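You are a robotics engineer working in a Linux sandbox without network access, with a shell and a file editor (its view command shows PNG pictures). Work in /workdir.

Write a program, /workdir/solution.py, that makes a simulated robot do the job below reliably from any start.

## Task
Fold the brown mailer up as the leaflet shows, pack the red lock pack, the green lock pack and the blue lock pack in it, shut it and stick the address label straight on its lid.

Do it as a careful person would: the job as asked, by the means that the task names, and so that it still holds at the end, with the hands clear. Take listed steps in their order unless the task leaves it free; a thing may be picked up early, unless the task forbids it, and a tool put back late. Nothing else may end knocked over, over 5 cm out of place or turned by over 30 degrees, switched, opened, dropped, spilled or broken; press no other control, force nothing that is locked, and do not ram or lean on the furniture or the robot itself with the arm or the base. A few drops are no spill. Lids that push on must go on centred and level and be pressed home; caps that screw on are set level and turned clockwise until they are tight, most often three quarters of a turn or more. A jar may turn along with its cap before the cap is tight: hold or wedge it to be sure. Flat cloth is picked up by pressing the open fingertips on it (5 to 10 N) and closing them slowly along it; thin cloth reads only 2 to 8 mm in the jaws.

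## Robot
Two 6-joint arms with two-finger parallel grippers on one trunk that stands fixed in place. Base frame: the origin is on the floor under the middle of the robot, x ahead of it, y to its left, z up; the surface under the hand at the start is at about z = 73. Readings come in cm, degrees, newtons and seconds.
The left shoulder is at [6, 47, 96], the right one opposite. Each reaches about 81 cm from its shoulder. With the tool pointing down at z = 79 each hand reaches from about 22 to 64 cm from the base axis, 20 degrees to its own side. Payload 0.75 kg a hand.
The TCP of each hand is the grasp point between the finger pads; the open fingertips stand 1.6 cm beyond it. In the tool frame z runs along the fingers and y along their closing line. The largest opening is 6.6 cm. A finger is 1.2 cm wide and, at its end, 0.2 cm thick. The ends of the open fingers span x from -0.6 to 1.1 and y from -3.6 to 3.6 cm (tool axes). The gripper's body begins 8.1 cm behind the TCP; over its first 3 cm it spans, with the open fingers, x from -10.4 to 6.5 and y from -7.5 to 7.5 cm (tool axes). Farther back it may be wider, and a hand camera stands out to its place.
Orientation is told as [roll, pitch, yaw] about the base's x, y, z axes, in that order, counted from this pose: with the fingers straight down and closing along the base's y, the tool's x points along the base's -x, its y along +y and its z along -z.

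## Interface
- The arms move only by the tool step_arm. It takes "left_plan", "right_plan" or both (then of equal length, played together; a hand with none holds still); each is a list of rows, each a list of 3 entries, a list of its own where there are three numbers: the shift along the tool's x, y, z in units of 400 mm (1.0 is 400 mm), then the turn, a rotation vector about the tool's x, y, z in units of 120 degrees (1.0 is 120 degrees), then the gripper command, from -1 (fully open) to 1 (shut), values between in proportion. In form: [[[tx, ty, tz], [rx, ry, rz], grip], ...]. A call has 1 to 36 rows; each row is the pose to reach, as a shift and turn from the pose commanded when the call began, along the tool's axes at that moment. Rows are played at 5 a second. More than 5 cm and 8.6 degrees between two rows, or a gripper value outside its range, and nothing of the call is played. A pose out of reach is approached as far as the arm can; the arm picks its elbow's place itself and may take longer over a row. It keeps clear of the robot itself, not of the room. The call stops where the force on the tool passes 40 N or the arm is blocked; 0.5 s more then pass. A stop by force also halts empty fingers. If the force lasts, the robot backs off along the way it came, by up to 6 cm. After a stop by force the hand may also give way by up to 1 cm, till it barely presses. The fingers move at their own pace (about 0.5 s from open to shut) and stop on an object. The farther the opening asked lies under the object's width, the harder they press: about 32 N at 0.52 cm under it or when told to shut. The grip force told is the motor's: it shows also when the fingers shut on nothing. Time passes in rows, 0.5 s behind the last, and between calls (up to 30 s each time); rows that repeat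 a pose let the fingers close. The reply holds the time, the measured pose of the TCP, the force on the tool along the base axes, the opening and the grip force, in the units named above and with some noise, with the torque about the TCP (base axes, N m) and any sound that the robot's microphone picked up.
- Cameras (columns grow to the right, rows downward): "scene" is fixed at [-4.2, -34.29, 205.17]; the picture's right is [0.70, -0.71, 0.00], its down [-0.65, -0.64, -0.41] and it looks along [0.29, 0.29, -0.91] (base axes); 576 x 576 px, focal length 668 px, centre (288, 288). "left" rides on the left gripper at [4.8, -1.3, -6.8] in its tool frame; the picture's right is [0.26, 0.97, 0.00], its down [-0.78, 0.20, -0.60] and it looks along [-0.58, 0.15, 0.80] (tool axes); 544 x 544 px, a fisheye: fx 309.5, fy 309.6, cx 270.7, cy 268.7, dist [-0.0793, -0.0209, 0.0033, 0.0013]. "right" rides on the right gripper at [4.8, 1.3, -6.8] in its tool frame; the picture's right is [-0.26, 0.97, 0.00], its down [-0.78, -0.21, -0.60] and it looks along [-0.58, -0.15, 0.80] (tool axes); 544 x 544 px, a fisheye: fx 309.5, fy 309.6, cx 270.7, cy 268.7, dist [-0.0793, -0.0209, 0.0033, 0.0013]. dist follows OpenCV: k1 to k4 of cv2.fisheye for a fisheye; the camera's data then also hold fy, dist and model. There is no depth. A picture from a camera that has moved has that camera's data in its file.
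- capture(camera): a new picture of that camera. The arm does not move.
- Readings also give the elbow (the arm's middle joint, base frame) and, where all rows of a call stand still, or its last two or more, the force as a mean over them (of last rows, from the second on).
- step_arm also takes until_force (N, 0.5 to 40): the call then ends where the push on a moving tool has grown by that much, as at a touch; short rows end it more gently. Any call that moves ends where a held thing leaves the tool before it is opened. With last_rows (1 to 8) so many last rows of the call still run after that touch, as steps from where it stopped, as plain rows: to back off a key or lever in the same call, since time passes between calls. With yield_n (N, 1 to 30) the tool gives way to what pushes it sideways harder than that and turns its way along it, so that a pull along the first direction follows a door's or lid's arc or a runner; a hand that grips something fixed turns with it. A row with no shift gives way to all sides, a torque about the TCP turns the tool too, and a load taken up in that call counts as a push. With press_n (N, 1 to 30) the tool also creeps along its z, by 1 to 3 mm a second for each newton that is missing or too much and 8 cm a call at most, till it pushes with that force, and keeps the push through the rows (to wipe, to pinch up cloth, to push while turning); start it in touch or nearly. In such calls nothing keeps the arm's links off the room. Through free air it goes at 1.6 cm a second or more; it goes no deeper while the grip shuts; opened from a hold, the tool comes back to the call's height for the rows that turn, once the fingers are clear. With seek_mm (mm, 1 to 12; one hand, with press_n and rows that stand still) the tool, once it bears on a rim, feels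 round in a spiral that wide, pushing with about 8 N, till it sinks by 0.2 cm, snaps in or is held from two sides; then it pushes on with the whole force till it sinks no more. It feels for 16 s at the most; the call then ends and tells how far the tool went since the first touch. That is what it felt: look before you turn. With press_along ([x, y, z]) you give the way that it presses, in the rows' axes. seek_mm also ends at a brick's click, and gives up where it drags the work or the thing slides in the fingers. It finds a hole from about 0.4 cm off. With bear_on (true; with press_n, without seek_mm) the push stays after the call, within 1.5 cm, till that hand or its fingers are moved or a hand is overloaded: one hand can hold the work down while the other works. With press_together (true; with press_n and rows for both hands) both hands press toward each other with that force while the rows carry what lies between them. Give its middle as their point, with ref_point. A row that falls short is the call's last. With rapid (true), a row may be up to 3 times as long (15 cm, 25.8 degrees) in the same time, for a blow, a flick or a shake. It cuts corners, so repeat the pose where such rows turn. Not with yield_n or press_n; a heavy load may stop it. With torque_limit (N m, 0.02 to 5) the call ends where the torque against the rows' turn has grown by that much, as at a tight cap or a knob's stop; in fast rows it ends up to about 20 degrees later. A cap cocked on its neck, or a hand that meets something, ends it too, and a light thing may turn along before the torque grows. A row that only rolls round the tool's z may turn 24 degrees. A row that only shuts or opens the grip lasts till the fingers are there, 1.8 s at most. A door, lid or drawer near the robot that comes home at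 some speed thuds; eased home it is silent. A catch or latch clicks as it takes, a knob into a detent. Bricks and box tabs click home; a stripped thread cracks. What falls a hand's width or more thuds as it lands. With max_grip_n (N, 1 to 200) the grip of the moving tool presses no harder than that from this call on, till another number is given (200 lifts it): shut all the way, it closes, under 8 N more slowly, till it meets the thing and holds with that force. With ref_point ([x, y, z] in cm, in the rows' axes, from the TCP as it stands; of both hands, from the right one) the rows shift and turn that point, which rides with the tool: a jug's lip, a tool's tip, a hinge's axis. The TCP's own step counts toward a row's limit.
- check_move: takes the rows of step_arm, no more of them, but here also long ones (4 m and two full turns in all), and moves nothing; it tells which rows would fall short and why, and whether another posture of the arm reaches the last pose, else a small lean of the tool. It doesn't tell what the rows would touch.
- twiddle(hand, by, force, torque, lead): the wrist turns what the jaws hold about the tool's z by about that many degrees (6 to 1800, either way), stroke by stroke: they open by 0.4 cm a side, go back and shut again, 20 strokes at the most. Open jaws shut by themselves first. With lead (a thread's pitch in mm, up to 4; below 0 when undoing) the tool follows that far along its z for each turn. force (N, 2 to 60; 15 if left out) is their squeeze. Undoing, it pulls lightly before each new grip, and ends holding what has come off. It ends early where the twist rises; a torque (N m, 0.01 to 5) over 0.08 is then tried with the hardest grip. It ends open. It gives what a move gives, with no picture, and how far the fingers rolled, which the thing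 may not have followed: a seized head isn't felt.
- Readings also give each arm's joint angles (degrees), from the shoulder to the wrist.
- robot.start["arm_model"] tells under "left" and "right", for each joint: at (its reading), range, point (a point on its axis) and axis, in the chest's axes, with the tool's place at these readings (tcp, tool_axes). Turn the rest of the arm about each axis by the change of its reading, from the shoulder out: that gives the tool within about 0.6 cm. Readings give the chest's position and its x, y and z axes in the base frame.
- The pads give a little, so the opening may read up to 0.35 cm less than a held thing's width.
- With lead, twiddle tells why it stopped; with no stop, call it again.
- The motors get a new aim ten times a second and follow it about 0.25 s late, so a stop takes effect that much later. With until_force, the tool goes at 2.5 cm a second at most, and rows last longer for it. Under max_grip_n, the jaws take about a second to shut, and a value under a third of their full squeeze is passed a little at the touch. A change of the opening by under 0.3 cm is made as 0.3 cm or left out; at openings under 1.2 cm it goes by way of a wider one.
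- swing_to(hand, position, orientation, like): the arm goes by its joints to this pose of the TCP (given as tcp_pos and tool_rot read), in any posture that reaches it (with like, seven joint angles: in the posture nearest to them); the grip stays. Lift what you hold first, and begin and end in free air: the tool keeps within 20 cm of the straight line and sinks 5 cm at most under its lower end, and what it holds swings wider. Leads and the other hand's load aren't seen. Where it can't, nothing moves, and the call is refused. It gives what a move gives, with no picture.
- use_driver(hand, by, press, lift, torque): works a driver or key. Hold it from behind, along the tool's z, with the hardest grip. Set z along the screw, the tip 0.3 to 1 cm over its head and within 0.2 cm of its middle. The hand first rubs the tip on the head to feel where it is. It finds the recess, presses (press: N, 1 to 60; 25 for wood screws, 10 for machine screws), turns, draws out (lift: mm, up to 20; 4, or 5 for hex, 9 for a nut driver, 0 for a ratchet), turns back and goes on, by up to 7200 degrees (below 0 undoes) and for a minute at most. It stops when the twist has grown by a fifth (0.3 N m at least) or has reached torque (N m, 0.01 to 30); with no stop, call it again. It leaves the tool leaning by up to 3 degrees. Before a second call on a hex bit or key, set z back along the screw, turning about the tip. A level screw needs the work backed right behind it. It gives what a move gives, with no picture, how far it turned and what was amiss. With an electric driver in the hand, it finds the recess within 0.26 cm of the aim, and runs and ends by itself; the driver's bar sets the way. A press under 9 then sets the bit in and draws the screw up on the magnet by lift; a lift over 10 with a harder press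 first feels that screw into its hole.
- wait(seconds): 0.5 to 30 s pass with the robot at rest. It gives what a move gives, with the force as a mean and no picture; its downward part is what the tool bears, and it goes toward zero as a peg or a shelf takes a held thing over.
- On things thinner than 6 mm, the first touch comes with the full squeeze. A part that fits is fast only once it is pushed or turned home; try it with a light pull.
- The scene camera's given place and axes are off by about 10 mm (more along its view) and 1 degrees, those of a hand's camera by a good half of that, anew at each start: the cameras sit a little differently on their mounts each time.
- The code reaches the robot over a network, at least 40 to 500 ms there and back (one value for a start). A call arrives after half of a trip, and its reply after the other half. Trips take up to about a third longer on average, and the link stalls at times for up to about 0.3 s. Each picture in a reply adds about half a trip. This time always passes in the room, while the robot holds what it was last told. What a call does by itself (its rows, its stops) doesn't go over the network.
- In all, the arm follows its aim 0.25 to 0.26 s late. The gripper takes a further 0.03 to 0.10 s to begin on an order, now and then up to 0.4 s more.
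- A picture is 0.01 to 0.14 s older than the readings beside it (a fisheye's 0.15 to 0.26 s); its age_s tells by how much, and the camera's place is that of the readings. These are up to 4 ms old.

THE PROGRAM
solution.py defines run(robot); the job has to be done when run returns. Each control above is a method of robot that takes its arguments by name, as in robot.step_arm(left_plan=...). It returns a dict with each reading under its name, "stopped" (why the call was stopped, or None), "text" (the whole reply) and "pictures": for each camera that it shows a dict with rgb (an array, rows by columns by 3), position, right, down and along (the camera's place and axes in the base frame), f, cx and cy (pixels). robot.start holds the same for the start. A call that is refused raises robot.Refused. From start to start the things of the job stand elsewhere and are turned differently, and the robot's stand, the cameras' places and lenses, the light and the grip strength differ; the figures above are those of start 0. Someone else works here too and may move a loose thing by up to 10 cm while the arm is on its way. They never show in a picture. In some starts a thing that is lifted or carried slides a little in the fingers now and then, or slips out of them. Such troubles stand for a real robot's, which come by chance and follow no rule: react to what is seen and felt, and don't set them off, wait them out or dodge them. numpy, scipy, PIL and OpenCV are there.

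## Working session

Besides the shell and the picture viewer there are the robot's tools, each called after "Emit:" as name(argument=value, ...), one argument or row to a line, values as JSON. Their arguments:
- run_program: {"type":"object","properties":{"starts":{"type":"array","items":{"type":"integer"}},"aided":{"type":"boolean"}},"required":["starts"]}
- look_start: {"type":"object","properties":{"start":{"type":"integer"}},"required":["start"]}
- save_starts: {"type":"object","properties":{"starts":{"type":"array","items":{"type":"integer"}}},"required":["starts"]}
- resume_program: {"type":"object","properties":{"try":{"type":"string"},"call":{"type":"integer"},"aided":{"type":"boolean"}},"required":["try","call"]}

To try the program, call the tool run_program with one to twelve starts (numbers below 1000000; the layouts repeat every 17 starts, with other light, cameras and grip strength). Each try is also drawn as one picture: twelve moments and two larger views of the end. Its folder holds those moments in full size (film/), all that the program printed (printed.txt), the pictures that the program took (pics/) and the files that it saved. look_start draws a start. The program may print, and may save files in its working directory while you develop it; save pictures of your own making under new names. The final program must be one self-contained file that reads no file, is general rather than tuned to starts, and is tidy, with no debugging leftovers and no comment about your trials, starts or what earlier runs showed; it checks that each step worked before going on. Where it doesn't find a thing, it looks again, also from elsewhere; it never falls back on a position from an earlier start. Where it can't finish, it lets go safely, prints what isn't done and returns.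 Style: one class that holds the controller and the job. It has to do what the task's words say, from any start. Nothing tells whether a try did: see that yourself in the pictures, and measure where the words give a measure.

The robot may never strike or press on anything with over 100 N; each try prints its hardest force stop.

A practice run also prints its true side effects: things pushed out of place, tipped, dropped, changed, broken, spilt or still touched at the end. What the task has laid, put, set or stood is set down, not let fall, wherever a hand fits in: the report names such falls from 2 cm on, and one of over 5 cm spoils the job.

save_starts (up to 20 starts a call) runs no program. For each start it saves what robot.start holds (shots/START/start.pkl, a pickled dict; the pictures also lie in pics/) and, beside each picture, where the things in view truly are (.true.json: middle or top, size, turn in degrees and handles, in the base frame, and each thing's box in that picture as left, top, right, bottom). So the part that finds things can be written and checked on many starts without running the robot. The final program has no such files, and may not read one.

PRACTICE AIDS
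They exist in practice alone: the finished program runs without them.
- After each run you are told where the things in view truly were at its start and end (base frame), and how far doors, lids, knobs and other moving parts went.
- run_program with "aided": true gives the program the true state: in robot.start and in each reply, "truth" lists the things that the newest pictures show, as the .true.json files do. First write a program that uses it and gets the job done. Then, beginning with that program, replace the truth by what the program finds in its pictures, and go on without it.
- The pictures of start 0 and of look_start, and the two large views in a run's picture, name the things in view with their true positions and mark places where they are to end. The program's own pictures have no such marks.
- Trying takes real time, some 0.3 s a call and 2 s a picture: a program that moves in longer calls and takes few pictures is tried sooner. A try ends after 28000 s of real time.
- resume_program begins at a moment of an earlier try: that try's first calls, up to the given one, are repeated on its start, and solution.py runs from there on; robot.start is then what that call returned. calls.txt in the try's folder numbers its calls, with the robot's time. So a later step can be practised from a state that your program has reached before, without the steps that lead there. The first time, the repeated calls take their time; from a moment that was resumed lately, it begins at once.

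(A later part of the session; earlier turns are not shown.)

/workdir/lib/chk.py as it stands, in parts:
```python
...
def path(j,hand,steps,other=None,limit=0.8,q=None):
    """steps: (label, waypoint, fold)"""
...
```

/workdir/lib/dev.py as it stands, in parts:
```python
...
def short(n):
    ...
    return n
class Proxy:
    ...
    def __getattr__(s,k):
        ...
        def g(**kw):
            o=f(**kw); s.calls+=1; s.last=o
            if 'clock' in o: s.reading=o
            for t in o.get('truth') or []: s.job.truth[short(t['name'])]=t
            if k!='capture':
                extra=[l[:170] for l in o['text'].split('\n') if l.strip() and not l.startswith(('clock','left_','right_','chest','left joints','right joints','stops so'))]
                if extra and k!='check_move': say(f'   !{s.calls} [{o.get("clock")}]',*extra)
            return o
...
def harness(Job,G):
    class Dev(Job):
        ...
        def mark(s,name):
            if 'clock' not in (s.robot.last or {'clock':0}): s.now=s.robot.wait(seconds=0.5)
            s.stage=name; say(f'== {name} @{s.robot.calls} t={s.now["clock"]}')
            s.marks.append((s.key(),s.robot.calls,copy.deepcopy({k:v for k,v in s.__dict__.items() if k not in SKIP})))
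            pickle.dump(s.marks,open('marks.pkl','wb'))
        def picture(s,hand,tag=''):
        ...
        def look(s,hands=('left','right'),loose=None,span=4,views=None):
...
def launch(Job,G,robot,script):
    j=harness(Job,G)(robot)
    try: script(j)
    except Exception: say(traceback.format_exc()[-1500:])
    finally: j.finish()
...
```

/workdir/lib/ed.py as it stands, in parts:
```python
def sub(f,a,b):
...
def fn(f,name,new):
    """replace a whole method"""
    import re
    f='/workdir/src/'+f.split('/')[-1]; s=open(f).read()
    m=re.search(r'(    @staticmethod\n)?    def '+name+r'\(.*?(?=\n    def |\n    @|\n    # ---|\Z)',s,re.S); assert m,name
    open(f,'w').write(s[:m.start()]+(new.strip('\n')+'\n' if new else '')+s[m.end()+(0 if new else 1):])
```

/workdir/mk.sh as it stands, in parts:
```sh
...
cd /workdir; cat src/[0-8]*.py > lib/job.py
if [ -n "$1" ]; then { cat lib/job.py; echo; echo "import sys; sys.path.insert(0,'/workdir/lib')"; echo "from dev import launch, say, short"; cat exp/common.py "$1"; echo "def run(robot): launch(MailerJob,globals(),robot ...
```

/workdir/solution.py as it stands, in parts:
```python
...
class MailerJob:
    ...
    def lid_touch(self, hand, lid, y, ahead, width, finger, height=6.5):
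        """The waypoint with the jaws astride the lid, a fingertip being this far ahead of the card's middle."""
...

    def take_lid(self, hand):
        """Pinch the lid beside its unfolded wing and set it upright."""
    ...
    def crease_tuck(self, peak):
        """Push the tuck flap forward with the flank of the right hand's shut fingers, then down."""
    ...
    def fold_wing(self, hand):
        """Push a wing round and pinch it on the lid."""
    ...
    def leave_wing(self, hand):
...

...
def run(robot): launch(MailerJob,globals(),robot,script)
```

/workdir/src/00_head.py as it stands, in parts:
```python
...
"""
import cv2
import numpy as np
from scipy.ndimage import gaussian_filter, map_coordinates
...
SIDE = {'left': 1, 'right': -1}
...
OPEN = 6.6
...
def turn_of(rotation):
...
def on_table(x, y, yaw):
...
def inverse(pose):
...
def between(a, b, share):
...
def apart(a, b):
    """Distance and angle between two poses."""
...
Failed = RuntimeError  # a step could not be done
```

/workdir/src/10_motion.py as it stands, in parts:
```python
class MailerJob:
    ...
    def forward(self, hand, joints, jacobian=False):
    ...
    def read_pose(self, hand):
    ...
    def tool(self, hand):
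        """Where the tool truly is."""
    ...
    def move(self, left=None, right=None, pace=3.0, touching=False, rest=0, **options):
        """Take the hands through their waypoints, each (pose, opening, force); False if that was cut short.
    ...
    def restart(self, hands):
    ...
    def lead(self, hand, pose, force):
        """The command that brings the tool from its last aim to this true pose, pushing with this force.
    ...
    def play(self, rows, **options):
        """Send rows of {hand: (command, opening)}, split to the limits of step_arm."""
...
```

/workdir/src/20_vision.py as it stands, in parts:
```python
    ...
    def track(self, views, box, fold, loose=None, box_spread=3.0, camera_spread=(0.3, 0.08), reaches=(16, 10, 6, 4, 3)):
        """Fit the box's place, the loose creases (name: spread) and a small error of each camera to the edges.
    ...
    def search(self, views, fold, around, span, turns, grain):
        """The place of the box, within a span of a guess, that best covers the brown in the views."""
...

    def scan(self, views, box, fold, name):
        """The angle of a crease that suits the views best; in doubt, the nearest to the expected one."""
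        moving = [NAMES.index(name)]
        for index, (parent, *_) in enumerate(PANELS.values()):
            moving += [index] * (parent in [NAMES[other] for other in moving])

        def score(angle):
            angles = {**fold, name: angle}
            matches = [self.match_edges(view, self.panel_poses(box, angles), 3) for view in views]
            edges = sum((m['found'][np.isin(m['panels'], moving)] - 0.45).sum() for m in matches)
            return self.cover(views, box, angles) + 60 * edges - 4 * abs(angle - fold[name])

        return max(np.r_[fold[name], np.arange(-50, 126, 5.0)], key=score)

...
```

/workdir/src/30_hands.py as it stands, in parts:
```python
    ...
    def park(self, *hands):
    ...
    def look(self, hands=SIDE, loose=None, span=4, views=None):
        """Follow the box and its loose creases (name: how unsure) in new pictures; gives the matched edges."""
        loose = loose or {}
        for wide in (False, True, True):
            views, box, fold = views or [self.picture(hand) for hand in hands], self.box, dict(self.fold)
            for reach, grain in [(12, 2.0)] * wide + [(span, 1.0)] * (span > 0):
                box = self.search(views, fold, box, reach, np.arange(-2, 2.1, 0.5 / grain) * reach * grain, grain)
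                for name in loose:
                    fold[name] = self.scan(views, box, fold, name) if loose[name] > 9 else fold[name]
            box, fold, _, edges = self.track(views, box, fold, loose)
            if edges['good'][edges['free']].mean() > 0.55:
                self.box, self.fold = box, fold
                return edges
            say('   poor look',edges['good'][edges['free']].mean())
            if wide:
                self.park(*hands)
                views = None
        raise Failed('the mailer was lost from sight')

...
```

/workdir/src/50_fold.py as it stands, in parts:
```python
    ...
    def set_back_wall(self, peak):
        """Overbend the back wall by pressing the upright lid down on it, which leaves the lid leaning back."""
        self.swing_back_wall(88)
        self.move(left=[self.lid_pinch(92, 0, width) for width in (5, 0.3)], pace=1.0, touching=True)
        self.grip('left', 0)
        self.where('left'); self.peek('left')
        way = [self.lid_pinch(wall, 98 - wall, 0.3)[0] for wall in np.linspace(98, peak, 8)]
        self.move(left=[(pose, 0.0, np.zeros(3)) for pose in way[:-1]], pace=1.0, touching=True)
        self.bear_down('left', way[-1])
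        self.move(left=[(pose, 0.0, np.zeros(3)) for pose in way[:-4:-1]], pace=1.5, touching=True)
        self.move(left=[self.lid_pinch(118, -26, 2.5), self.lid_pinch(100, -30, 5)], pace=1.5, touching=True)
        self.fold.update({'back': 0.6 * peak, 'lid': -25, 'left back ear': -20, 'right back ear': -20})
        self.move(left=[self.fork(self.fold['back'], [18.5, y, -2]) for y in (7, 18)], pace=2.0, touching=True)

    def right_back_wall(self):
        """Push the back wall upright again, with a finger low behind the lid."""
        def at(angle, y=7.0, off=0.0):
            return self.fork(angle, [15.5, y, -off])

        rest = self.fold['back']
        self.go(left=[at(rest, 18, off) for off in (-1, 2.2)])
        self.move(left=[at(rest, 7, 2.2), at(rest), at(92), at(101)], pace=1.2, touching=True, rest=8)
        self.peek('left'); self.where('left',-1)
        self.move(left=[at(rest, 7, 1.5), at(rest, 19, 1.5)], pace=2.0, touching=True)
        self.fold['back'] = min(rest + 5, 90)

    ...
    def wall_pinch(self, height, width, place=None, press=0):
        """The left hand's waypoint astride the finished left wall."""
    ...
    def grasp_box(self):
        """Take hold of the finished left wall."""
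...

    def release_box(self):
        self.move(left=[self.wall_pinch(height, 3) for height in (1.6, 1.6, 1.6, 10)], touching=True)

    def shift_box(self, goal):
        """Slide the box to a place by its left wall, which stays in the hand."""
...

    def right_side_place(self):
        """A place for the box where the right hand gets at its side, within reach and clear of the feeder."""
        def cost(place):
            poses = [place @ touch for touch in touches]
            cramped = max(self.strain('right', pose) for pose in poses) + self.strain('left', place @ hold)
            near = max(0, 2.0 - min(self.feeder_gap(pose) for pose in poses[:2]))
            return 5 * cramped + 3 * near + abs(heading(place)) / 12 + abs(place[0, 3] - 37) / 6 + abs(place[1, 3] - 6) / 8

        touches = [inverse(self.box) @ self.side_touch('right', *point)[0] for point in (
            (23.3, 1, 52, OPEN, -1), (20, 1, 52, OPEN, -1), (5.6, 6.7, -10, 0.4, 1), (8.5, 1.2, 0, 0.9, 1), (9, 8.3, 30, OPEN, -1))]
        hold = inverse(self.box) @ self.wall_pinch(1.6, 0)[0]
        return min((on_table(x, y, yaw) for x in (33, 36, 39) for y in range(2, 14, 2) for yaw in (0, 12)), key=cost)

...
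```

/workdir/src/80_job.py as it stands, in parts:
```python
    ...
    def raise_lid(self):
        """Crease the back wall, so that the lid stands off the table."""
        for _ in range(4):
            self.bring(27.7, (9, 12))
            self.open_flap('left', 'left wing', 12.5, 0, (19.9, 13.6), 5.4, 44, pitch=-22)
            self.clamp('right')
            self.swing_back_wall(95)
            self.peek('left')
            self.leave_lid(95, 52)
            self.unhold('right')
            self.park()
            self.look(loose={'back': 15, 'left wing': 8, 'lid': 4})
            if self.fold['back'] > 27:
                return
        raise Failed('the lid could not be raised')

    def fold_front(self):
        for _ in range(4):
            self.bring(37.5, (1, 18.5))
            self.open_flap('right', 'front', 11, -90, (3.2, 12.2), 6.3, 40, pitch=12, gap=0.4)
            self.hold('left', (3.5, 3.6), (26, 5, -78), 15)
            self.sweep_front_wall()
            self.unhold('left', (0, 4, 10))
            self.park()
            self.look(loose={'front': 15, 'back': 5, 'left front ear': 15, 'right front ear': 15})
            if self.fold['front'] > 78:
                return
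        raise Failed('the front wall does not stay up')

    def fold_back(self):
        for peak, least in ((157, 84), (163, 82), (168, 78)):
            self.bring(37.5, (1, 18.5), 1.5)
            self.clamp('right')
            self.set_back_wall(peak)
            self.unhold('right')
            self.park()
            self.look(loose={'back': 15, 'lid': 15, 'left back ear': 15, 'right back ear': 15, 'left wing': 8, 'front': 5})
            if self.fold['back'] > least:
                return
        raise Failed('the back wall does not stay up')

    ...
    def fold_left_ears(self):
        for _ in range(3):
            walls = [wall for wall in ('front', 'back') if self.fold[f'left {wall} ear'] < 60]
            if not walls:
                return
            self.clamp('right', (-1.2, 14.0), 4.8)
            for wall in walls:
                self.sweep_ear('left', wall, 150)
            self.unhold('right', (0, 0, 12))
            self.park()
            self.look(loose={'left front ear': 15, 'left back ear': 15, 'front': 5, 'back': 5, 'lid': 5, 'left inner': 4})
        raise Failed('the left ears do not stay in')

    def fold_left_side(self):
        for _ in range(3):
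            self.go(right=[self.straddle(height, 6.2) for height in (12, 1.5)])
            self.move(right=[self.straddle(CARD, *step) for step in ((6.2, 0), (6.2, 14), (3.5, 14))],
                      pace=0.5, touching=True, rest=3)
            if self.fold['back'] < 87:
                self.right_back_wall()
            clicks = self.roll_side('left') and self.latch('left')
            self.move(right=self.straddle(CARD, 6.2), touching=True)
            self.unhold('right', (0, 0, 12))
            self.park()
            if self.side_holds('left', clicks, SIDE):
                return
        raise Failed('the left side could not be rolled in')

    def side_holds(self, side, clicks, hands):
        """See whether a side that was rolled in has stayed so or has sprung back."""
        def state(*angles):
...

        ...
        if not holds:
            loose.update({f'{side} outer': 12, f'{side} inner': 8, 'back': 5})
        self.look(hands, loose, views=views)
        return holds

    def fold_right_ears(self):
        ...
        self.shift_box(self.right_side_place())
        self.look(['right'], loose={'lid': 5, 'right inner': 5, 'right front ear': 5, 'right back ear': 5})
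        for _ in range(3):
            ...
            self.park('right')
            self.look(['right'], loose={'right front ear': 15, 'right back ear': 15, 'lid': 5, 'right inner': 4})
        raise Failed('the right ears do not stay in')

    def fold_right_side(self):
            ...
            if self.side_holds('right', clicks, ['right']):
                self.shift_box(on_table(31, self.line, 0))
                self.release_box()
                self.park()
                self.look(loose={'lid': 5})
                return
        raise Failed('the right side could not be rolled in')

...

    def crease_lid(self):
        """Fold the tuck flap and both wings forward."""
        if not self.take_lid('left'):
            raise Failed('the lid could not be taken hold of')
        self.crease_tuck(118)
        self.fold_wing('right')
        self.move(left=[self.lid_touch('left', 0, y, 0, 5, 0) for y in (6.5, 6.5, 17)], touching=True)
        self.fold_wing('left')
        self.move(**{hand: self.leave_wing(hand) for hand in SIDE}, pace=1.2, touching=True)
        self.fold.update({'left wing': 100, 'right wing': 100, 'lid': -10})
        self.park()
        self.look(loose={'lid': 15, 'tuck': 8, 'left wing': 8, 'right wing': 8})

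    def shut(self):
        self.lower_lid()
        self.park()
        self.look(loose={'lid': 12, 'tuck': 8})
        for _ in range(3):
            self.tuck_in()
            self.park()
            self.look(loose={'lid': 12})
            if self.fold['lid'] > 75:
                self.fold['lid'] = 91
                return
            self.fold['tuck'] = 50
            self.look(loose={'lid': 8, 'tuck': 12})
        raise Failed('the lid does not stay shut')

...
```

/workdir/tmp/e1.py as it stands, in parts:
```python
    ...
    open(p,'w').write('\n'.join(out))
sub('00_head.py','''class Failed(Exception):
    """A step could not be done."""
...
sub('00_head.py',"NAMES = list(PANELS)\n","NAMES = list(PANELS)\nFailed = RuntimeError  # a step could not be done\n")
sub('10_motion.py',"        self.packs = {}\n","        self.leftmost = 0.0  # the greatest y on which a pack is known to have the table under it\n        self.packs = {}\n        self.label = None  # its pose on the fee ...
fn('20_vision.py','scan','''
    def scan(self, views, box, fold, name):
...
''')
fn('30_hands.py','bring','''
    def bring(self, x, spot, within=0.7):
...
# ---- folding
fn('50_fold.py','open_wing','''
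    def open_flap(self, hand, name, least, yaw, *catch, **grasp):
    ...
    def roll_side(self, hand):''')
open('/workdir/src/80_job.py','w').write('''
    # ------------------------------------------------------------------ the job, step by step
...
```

```bash
cd /workdir; ls -l --time-style=full-iso runs/093_start1 | cut -c24-; ls -l --time-style=full-iso runs/093_start1/pics | awk '{print $7,$9}' | grep png | awk 'NR%6==2' | cut -c1-8,19- | tr '\n' ' '; echo; for d in runs/091_start* runs/090_start4 runs/092_start4; do ls -l --time-style=full-iso $d/solution.py $d/marks.pkl $d/log.pkl 2>/dev/null| awk '{print substr($7,1,8),$9}' | tr '\n' ' '; echo; done; uptime; nproc; ps aux --sort=-%cpu | head -5 | cut -c1-200
```

```text
t     8569 1970-01-01 00:00:00.000000000 +0000 calls.txt
t     4096 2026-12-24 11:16:30.879391350 +0000 film
t  1003648 1970-01-01 00:00:00.000000000 +0000 film.png
t 62950899 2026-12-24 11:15:28.383389066 +0000 log.pkl
t    46793 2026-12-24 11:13:01.982870695 +0000 marks.pkl
t    11343 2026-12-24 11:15:28.391889949 +0000 out.txt
t     4096 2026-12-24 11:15:23.836038960 +0000 pics
t        0 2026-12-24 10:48:36.251993170 +0000 printed.txt
t   101686 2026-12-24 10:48:35.746597140 +0000 solution.py
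t        5 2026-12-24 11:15:28.391889949 +0000 trace.pkl
00:00:00 188_left.png 00:00:00 221_right.png 00:00:00 249_left.png 00:00:00 276_left.png 00:00:00 304_left.png 00:00:00 330_right.png 00:00:00 369_left.png 00:00:00 409_left.png 00:00:00 426_left.png 00:00:00 441_scene.png 00:00:00 457_scene.png 00:00:00 471_left.png 
10:31:25 runs/091_start1/log.pkl 10:29:27 runs/091_start1/marks.pkl 10:17:20 runs/091_start1/solution.py 
10:17:56 runs/091_start10/log.pkl 10:17:20 runs/091_start10/solution.py 
10:19:35 runs/091_start13/log.pkl 10:18:07 runs/091_start13/marks.pkl 10:17:20 runs/091_start13/solution.py 
10:32:22 runs/091_start21/log.pkl 10:30:34 runs/091_start21/marks.pkl 10:17:19 runs/091_start21/solution.py 
10:08:31 runs/090_start4/log.pkl 10:08:31 runs/090_start4/marks.pkl 10:06:05 runs/090_start4/solution.py 
10:39:44 runs/092_start4/log.pkl 10:38:48 runs/092_start4/solution.py 
 11:17:11 up 12:58,  0 users,  load average: 0.04, 0.01, 0.00
2
USER       PID %CPU %MEM    VSZ   RSS TTY      STAT START   TIME COMMAND
root         1  0.2  0.3  67100 14344 ?        S<Ll Dec23   1:43 /process_api --firecracker-init --addr 0.0.0.0:2024 --max-ws-buffer-size 32768 --block-local-connections --log-vsock-port 5002 --contro
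root     11601  0.1  0.0      0     0 ?        I    10:35   0:04 [kdamond.0]
root     12109  0.0  0.0      0     0 ?        I    11:10   0:00 [kworker/1:0-events]
```

View /workdir/runs/093_start1/film.png

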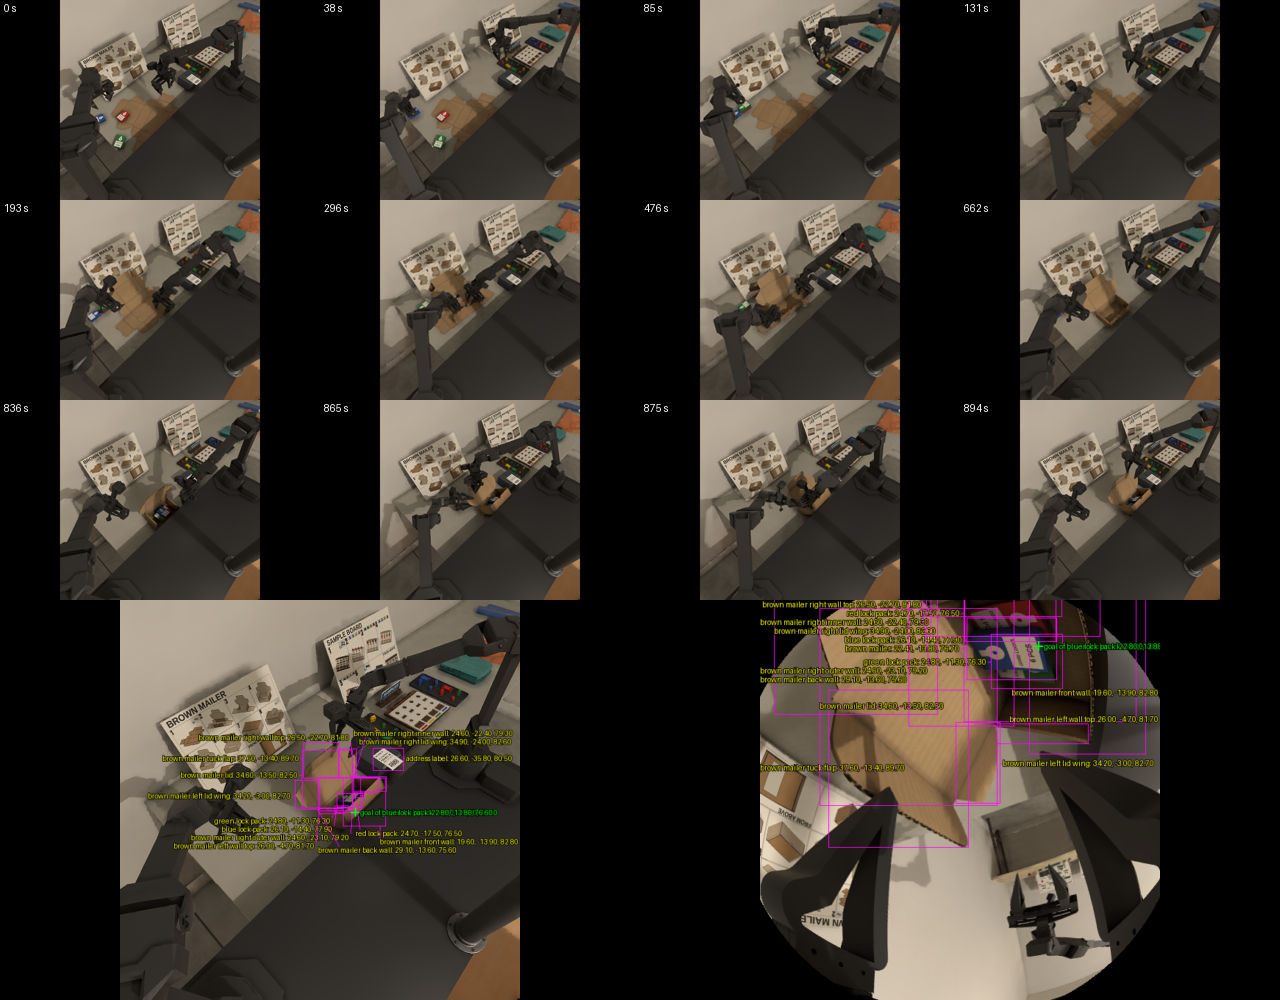

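```bash
cd /workdir; python3 - <<'E'
import sys; sys.path.insert(0,'lib')
from ed import *
M='10_motion.py'
fn(M,'play','''    def play(self, rows, resume=3, **options):
        """Send rows of {hand: (command, opening)}, split to the limits of step_arm; False if they were cut short.

        Card that slides between the jaws stops a call as a lost thing does, so the rows go on after such a stop.
        """
        last, steps = {hand: self.sent[hand] for hand in rows[0]}, []
        for row in rows:
            gaps = np.array([apart(last[hand], row[hand][0]) for hand in row])
            count = max(1, int(np.ceil((gaps / [4.8, 8.4]).max())))
            steps += [{hand: (between(last[hand], pose, (k + 1) / count), width) for hand, (pose, width) in row.items()}
                      for k in range(count)]
            last = {hand: row[hand][0] for hand in row}
        idle = {hand: (self.sent[hand], self.width[hand]) for hand in SIDE if hand not in last}
        for first in range(0, len(steps), 36):
            part, plans = steps[first:first + 36], {}
            for hand in last:
                shifts = [(inverse(self.sent[hand]) @ row[hand][0], row[hand][1]) for row in part]
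                plans[hand + '_plan'] = [[(shift[:3, 3] / 40).tolist(), (turn_of(shift[:3, :3]) / 120).tolist(),
                                          float(np.clip(1 - 2 * width / OPEN, -1, 1))] for shift, width in shifts]
            self.now = self.robot.step_arm(**plans, **options)
            for hand in last:
                self.sent[hand], self.width[hand] = part[-1][hand]
                if f'{hand} hand out of reach' in self.now['text']:
                    self.restart([hand])
                    self.sent[hand] = self.lead(hand, self.tool(hand), np.zeros(3))
            if self.now['stopped']:  # a stop takes the commands of both hands back to where they are
                self.sent = {hand: self.read_pose(hand) for hand in SIDE}
            lost = re.search(r'in row (\\d+).*left the tool', self.now['text'])
            if lost and resume:
                rest = steps[first + int(lost[1]) - 1:]
                return (not idle or self.play([idle], resume - 1)) and self.play(rest, resume - 1, **options)
            if self.now['stopped'] or 'out of reach' in self.now['text']:
                return False
        return True
''')
sub('00_head.py','import cv2\n','import re\n\nimport cv2\n')
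fn('50_fold.py','right_back_wall','')
J='80_job.py'
sub(J,'''            if self.fold['back'] < 87:
                self.right_back_wall()
''','')
sub(J,"((157, 84), (163, 82), (168, 78))","((156, 85), (163, 83), (168, 78))")
V='20_vision.py'
sub(V,'''    def scan(self, views, box, fold, name):
        """The angle of a crease that suits the views best; in doubt, the nearest to the expected one."""''','''    def scan(self, views, box, fold, name, span):
        """The angle of a crease, within a span of the expected one, that suits the views best."""''')
sub(V,"return max(np.r_[fold[name], np.arange(-50, 126, 5.0)], key=score)","return max([fold[name], *(angle for angle in range(-55, 126, 5) if abs(angle - fold[name]) <= span)], key=score)")
H='30_hands.py'
sub(H,"fold[name] = self.scan(views, box, fold, name) if loose[name] > 9 else fold[name]","fold[name] = self.scan(views, box, fold, name, loose[name]) if loose[name] > 9 else fold[name]")
sub(H,"box, fold, _, edges = self.track(views, box, fold, loose)","box, fold, _, edges = self.track(views, box, fold, {name: min(span, 12) for name, span in loose.items()})")
sub(H,"(name: how unsure)","(name: how far off it may be)")
sub(J,"loose={'back': 15, 'left wing': 8, 'lid': 4}","loose={'back': 60, 'left wing': 8, 'lid': 4}")
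sub(J,"loose={'front': 15, 'back': 5, 'left front ear': 15, 'right front ear': 15}","loose={'front': 90, 'back': 5, 'left front ear': 35, 'right front ear': 35}")
sub(J,"loose={'back': 15, 'lid': 15, 'left back ear': 15, 'right back ear': 15, 'left wing': 8, 'front': 5}","loose={'back': 70, 'lid': 30, 'left back ear': 35, 'right back ear': 35, 'left wing': 8, 'front': 5}")
sub(J,"loose={'left front ear': 15, 'left back ear': 15, 'front': 5,","loose={'left front ear': 140, 'left back ear': 140, 'front': 5,")
sub(J,"loose={'right front ear': 15, 'right back ear': 15, 'lid': 5,","loose={'right front ear': 140, 'right back ear': 140, 'lid': 5,")
sub(J,"self.look(['right'], loose={'lid': 5, 'right inner': 5, 'right front ear': 5, 'right back ear': 5})","self.look(['right'], loose={'lid': 5, 'right inner': 5, 'right front ear': 25, 'right back ear': 25})")
sub(J,"{f'{side} outer': 12, f'{side} inner': 8, 'back': 5}","{f'{side} outer': 45, f'{side} inner': 30, 'back': 5}")
sub('50_fold.py',"'lid': -25, 'left back ear': -20, 'right back ear': -20","'lid': -27, 'left back ear': -30, 'right back ear': -30")
fn(J,'crease_lid','''    def crease_lid(self):
        """Fold the tuck flap and both wings forward."""
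        for _ in range(3):
            if np.max(np.divide(apart(self.box, on_table(31, self.line, 0)), [2.5, 8])) > 1:
                self.grasp_box()
                self.put_box(on_table(31, self.line, 0))
            held = self.take_lid('left')
            if held and self.fold['tuck'] < 45:
                self.crease_tuck(118)
            if held:
                self.fold_wing('right')
            self.move(left=[self.lid_touch('left', 0, y, 0, 5, 0) for y in (6.5, 6.5, 17)], touching=True)
            if held:
                self.fold_wing('left')
                self.move(**{hand: self.leave_wing(hand) for hand in SIDE}, pace=1.2, touching=True)
                self.fold.update({'left wing': 100, 'right wing': 100})
            self.fold['lid'] = -10
            self.park()
            self.look(loose={'lid': 30, 'tuck': 65, 'left wing': 100, 'right wing': 100})
            if self.fold['tuck'] > 40 and min(self.fold['left wing'], self.fold['right wing']) > 70:
                return
        raise Failed('the flaps of the lid could not be folded')
''')
sub(J,'''                self.shift_box(on_table(31, self.line, 0))
                self.release_box()
                self.park()
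                self.look(loose={'lid': 5})
''','''                self.put_box(on_table(31, self.line, 0))
''')
fn('50_fold.py','release_box','')
sub('50_fold.py','''    def right_side_place(self''','''    def put_box(self, goal):
        """Slide the box to a place and let go of its wall."""
        self.shift_box(goal)
        self.move(left=[self.wall_pinch(height, 3) for height in (1.6, 1.6, 1.6, 10)], touching=True)
        self.park()
        self.look(loose={'lid': 5})

    def right_side_place(self''')
sub(J,"self.look(loose={'lid': 12, 'tuck': 8})","self.look(loose={'lid': 50, 'tuck': 25})")
sub(J,"self.look(loose={'lid': 12})","self.look(loose={'lid': 55})")
sub(J,"self.look(loose={'lid': 8, 'tuck': 12})","self.look(loose={'lid': 8, 'tuck': 40})")
s=open('lib/dev.py').read()
s=s.replace("            o=f(**kw); s.calls+=1","            if time.time()>s.until: raise TimeoutError('real time is up')\n            o=f(**kw); s.calls+=1")
s=s.replace("    j=harness(Job,G)(robot)\n","    j=harness(Job,G)(robot); j.robot.until=G['UNTIL']\n")
s=s.replace("""t={s.now["clock"]}')
            s.marks""","""t={s.now["clock"]} {time.strftime("%H:%M")}')
            s.marks""")
s=s.replace("pickle.dump(s.marks,open('marks.pkl','wb'))","pickle.dump(s.marks,open('marks.pkl','wb'))")
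open('lib/dev.py','w').write(s)
s=open('mk.sh').read().replace('echo "def run(robot)','echo "UNTIL=$(( $(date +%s) + ${2:-50}*60 ))"; echo "def run(robot)')
open('mk.sh','w').write(s)
E
cat > sum.sh <<'E'
#!/bin/bash
# sum.sh N : short account of all tries of run N
for d in /workdir/runs/$(printf %03d $1)_*; do echo "#### $(basename $d)"; grep -E '^==|^   !|Error|^end|side |held|stuck|  in |poor' $d/out.txt | sed 's/(the readings.*//; s/; the commanded.*//; s/the force on the tool passed its limit//; s/approached as far as the arm can: //; s/np.float64//g; s/array//g' | cut -c1-150 | awk '/^==/{printf "%s@%s ",$2,substr($3,2); last=$4" "$5; nl=1; next}{if(nl)print last; nl=0; print}'; done
E
chmod +x sum.sh; ./mk.sh exp/all.py 52; tail -3 solution.py
```

```text
STOP=None
UNTIL=1798114246
def run(robot): launch(MailerJob,globals(),robot,script)
```

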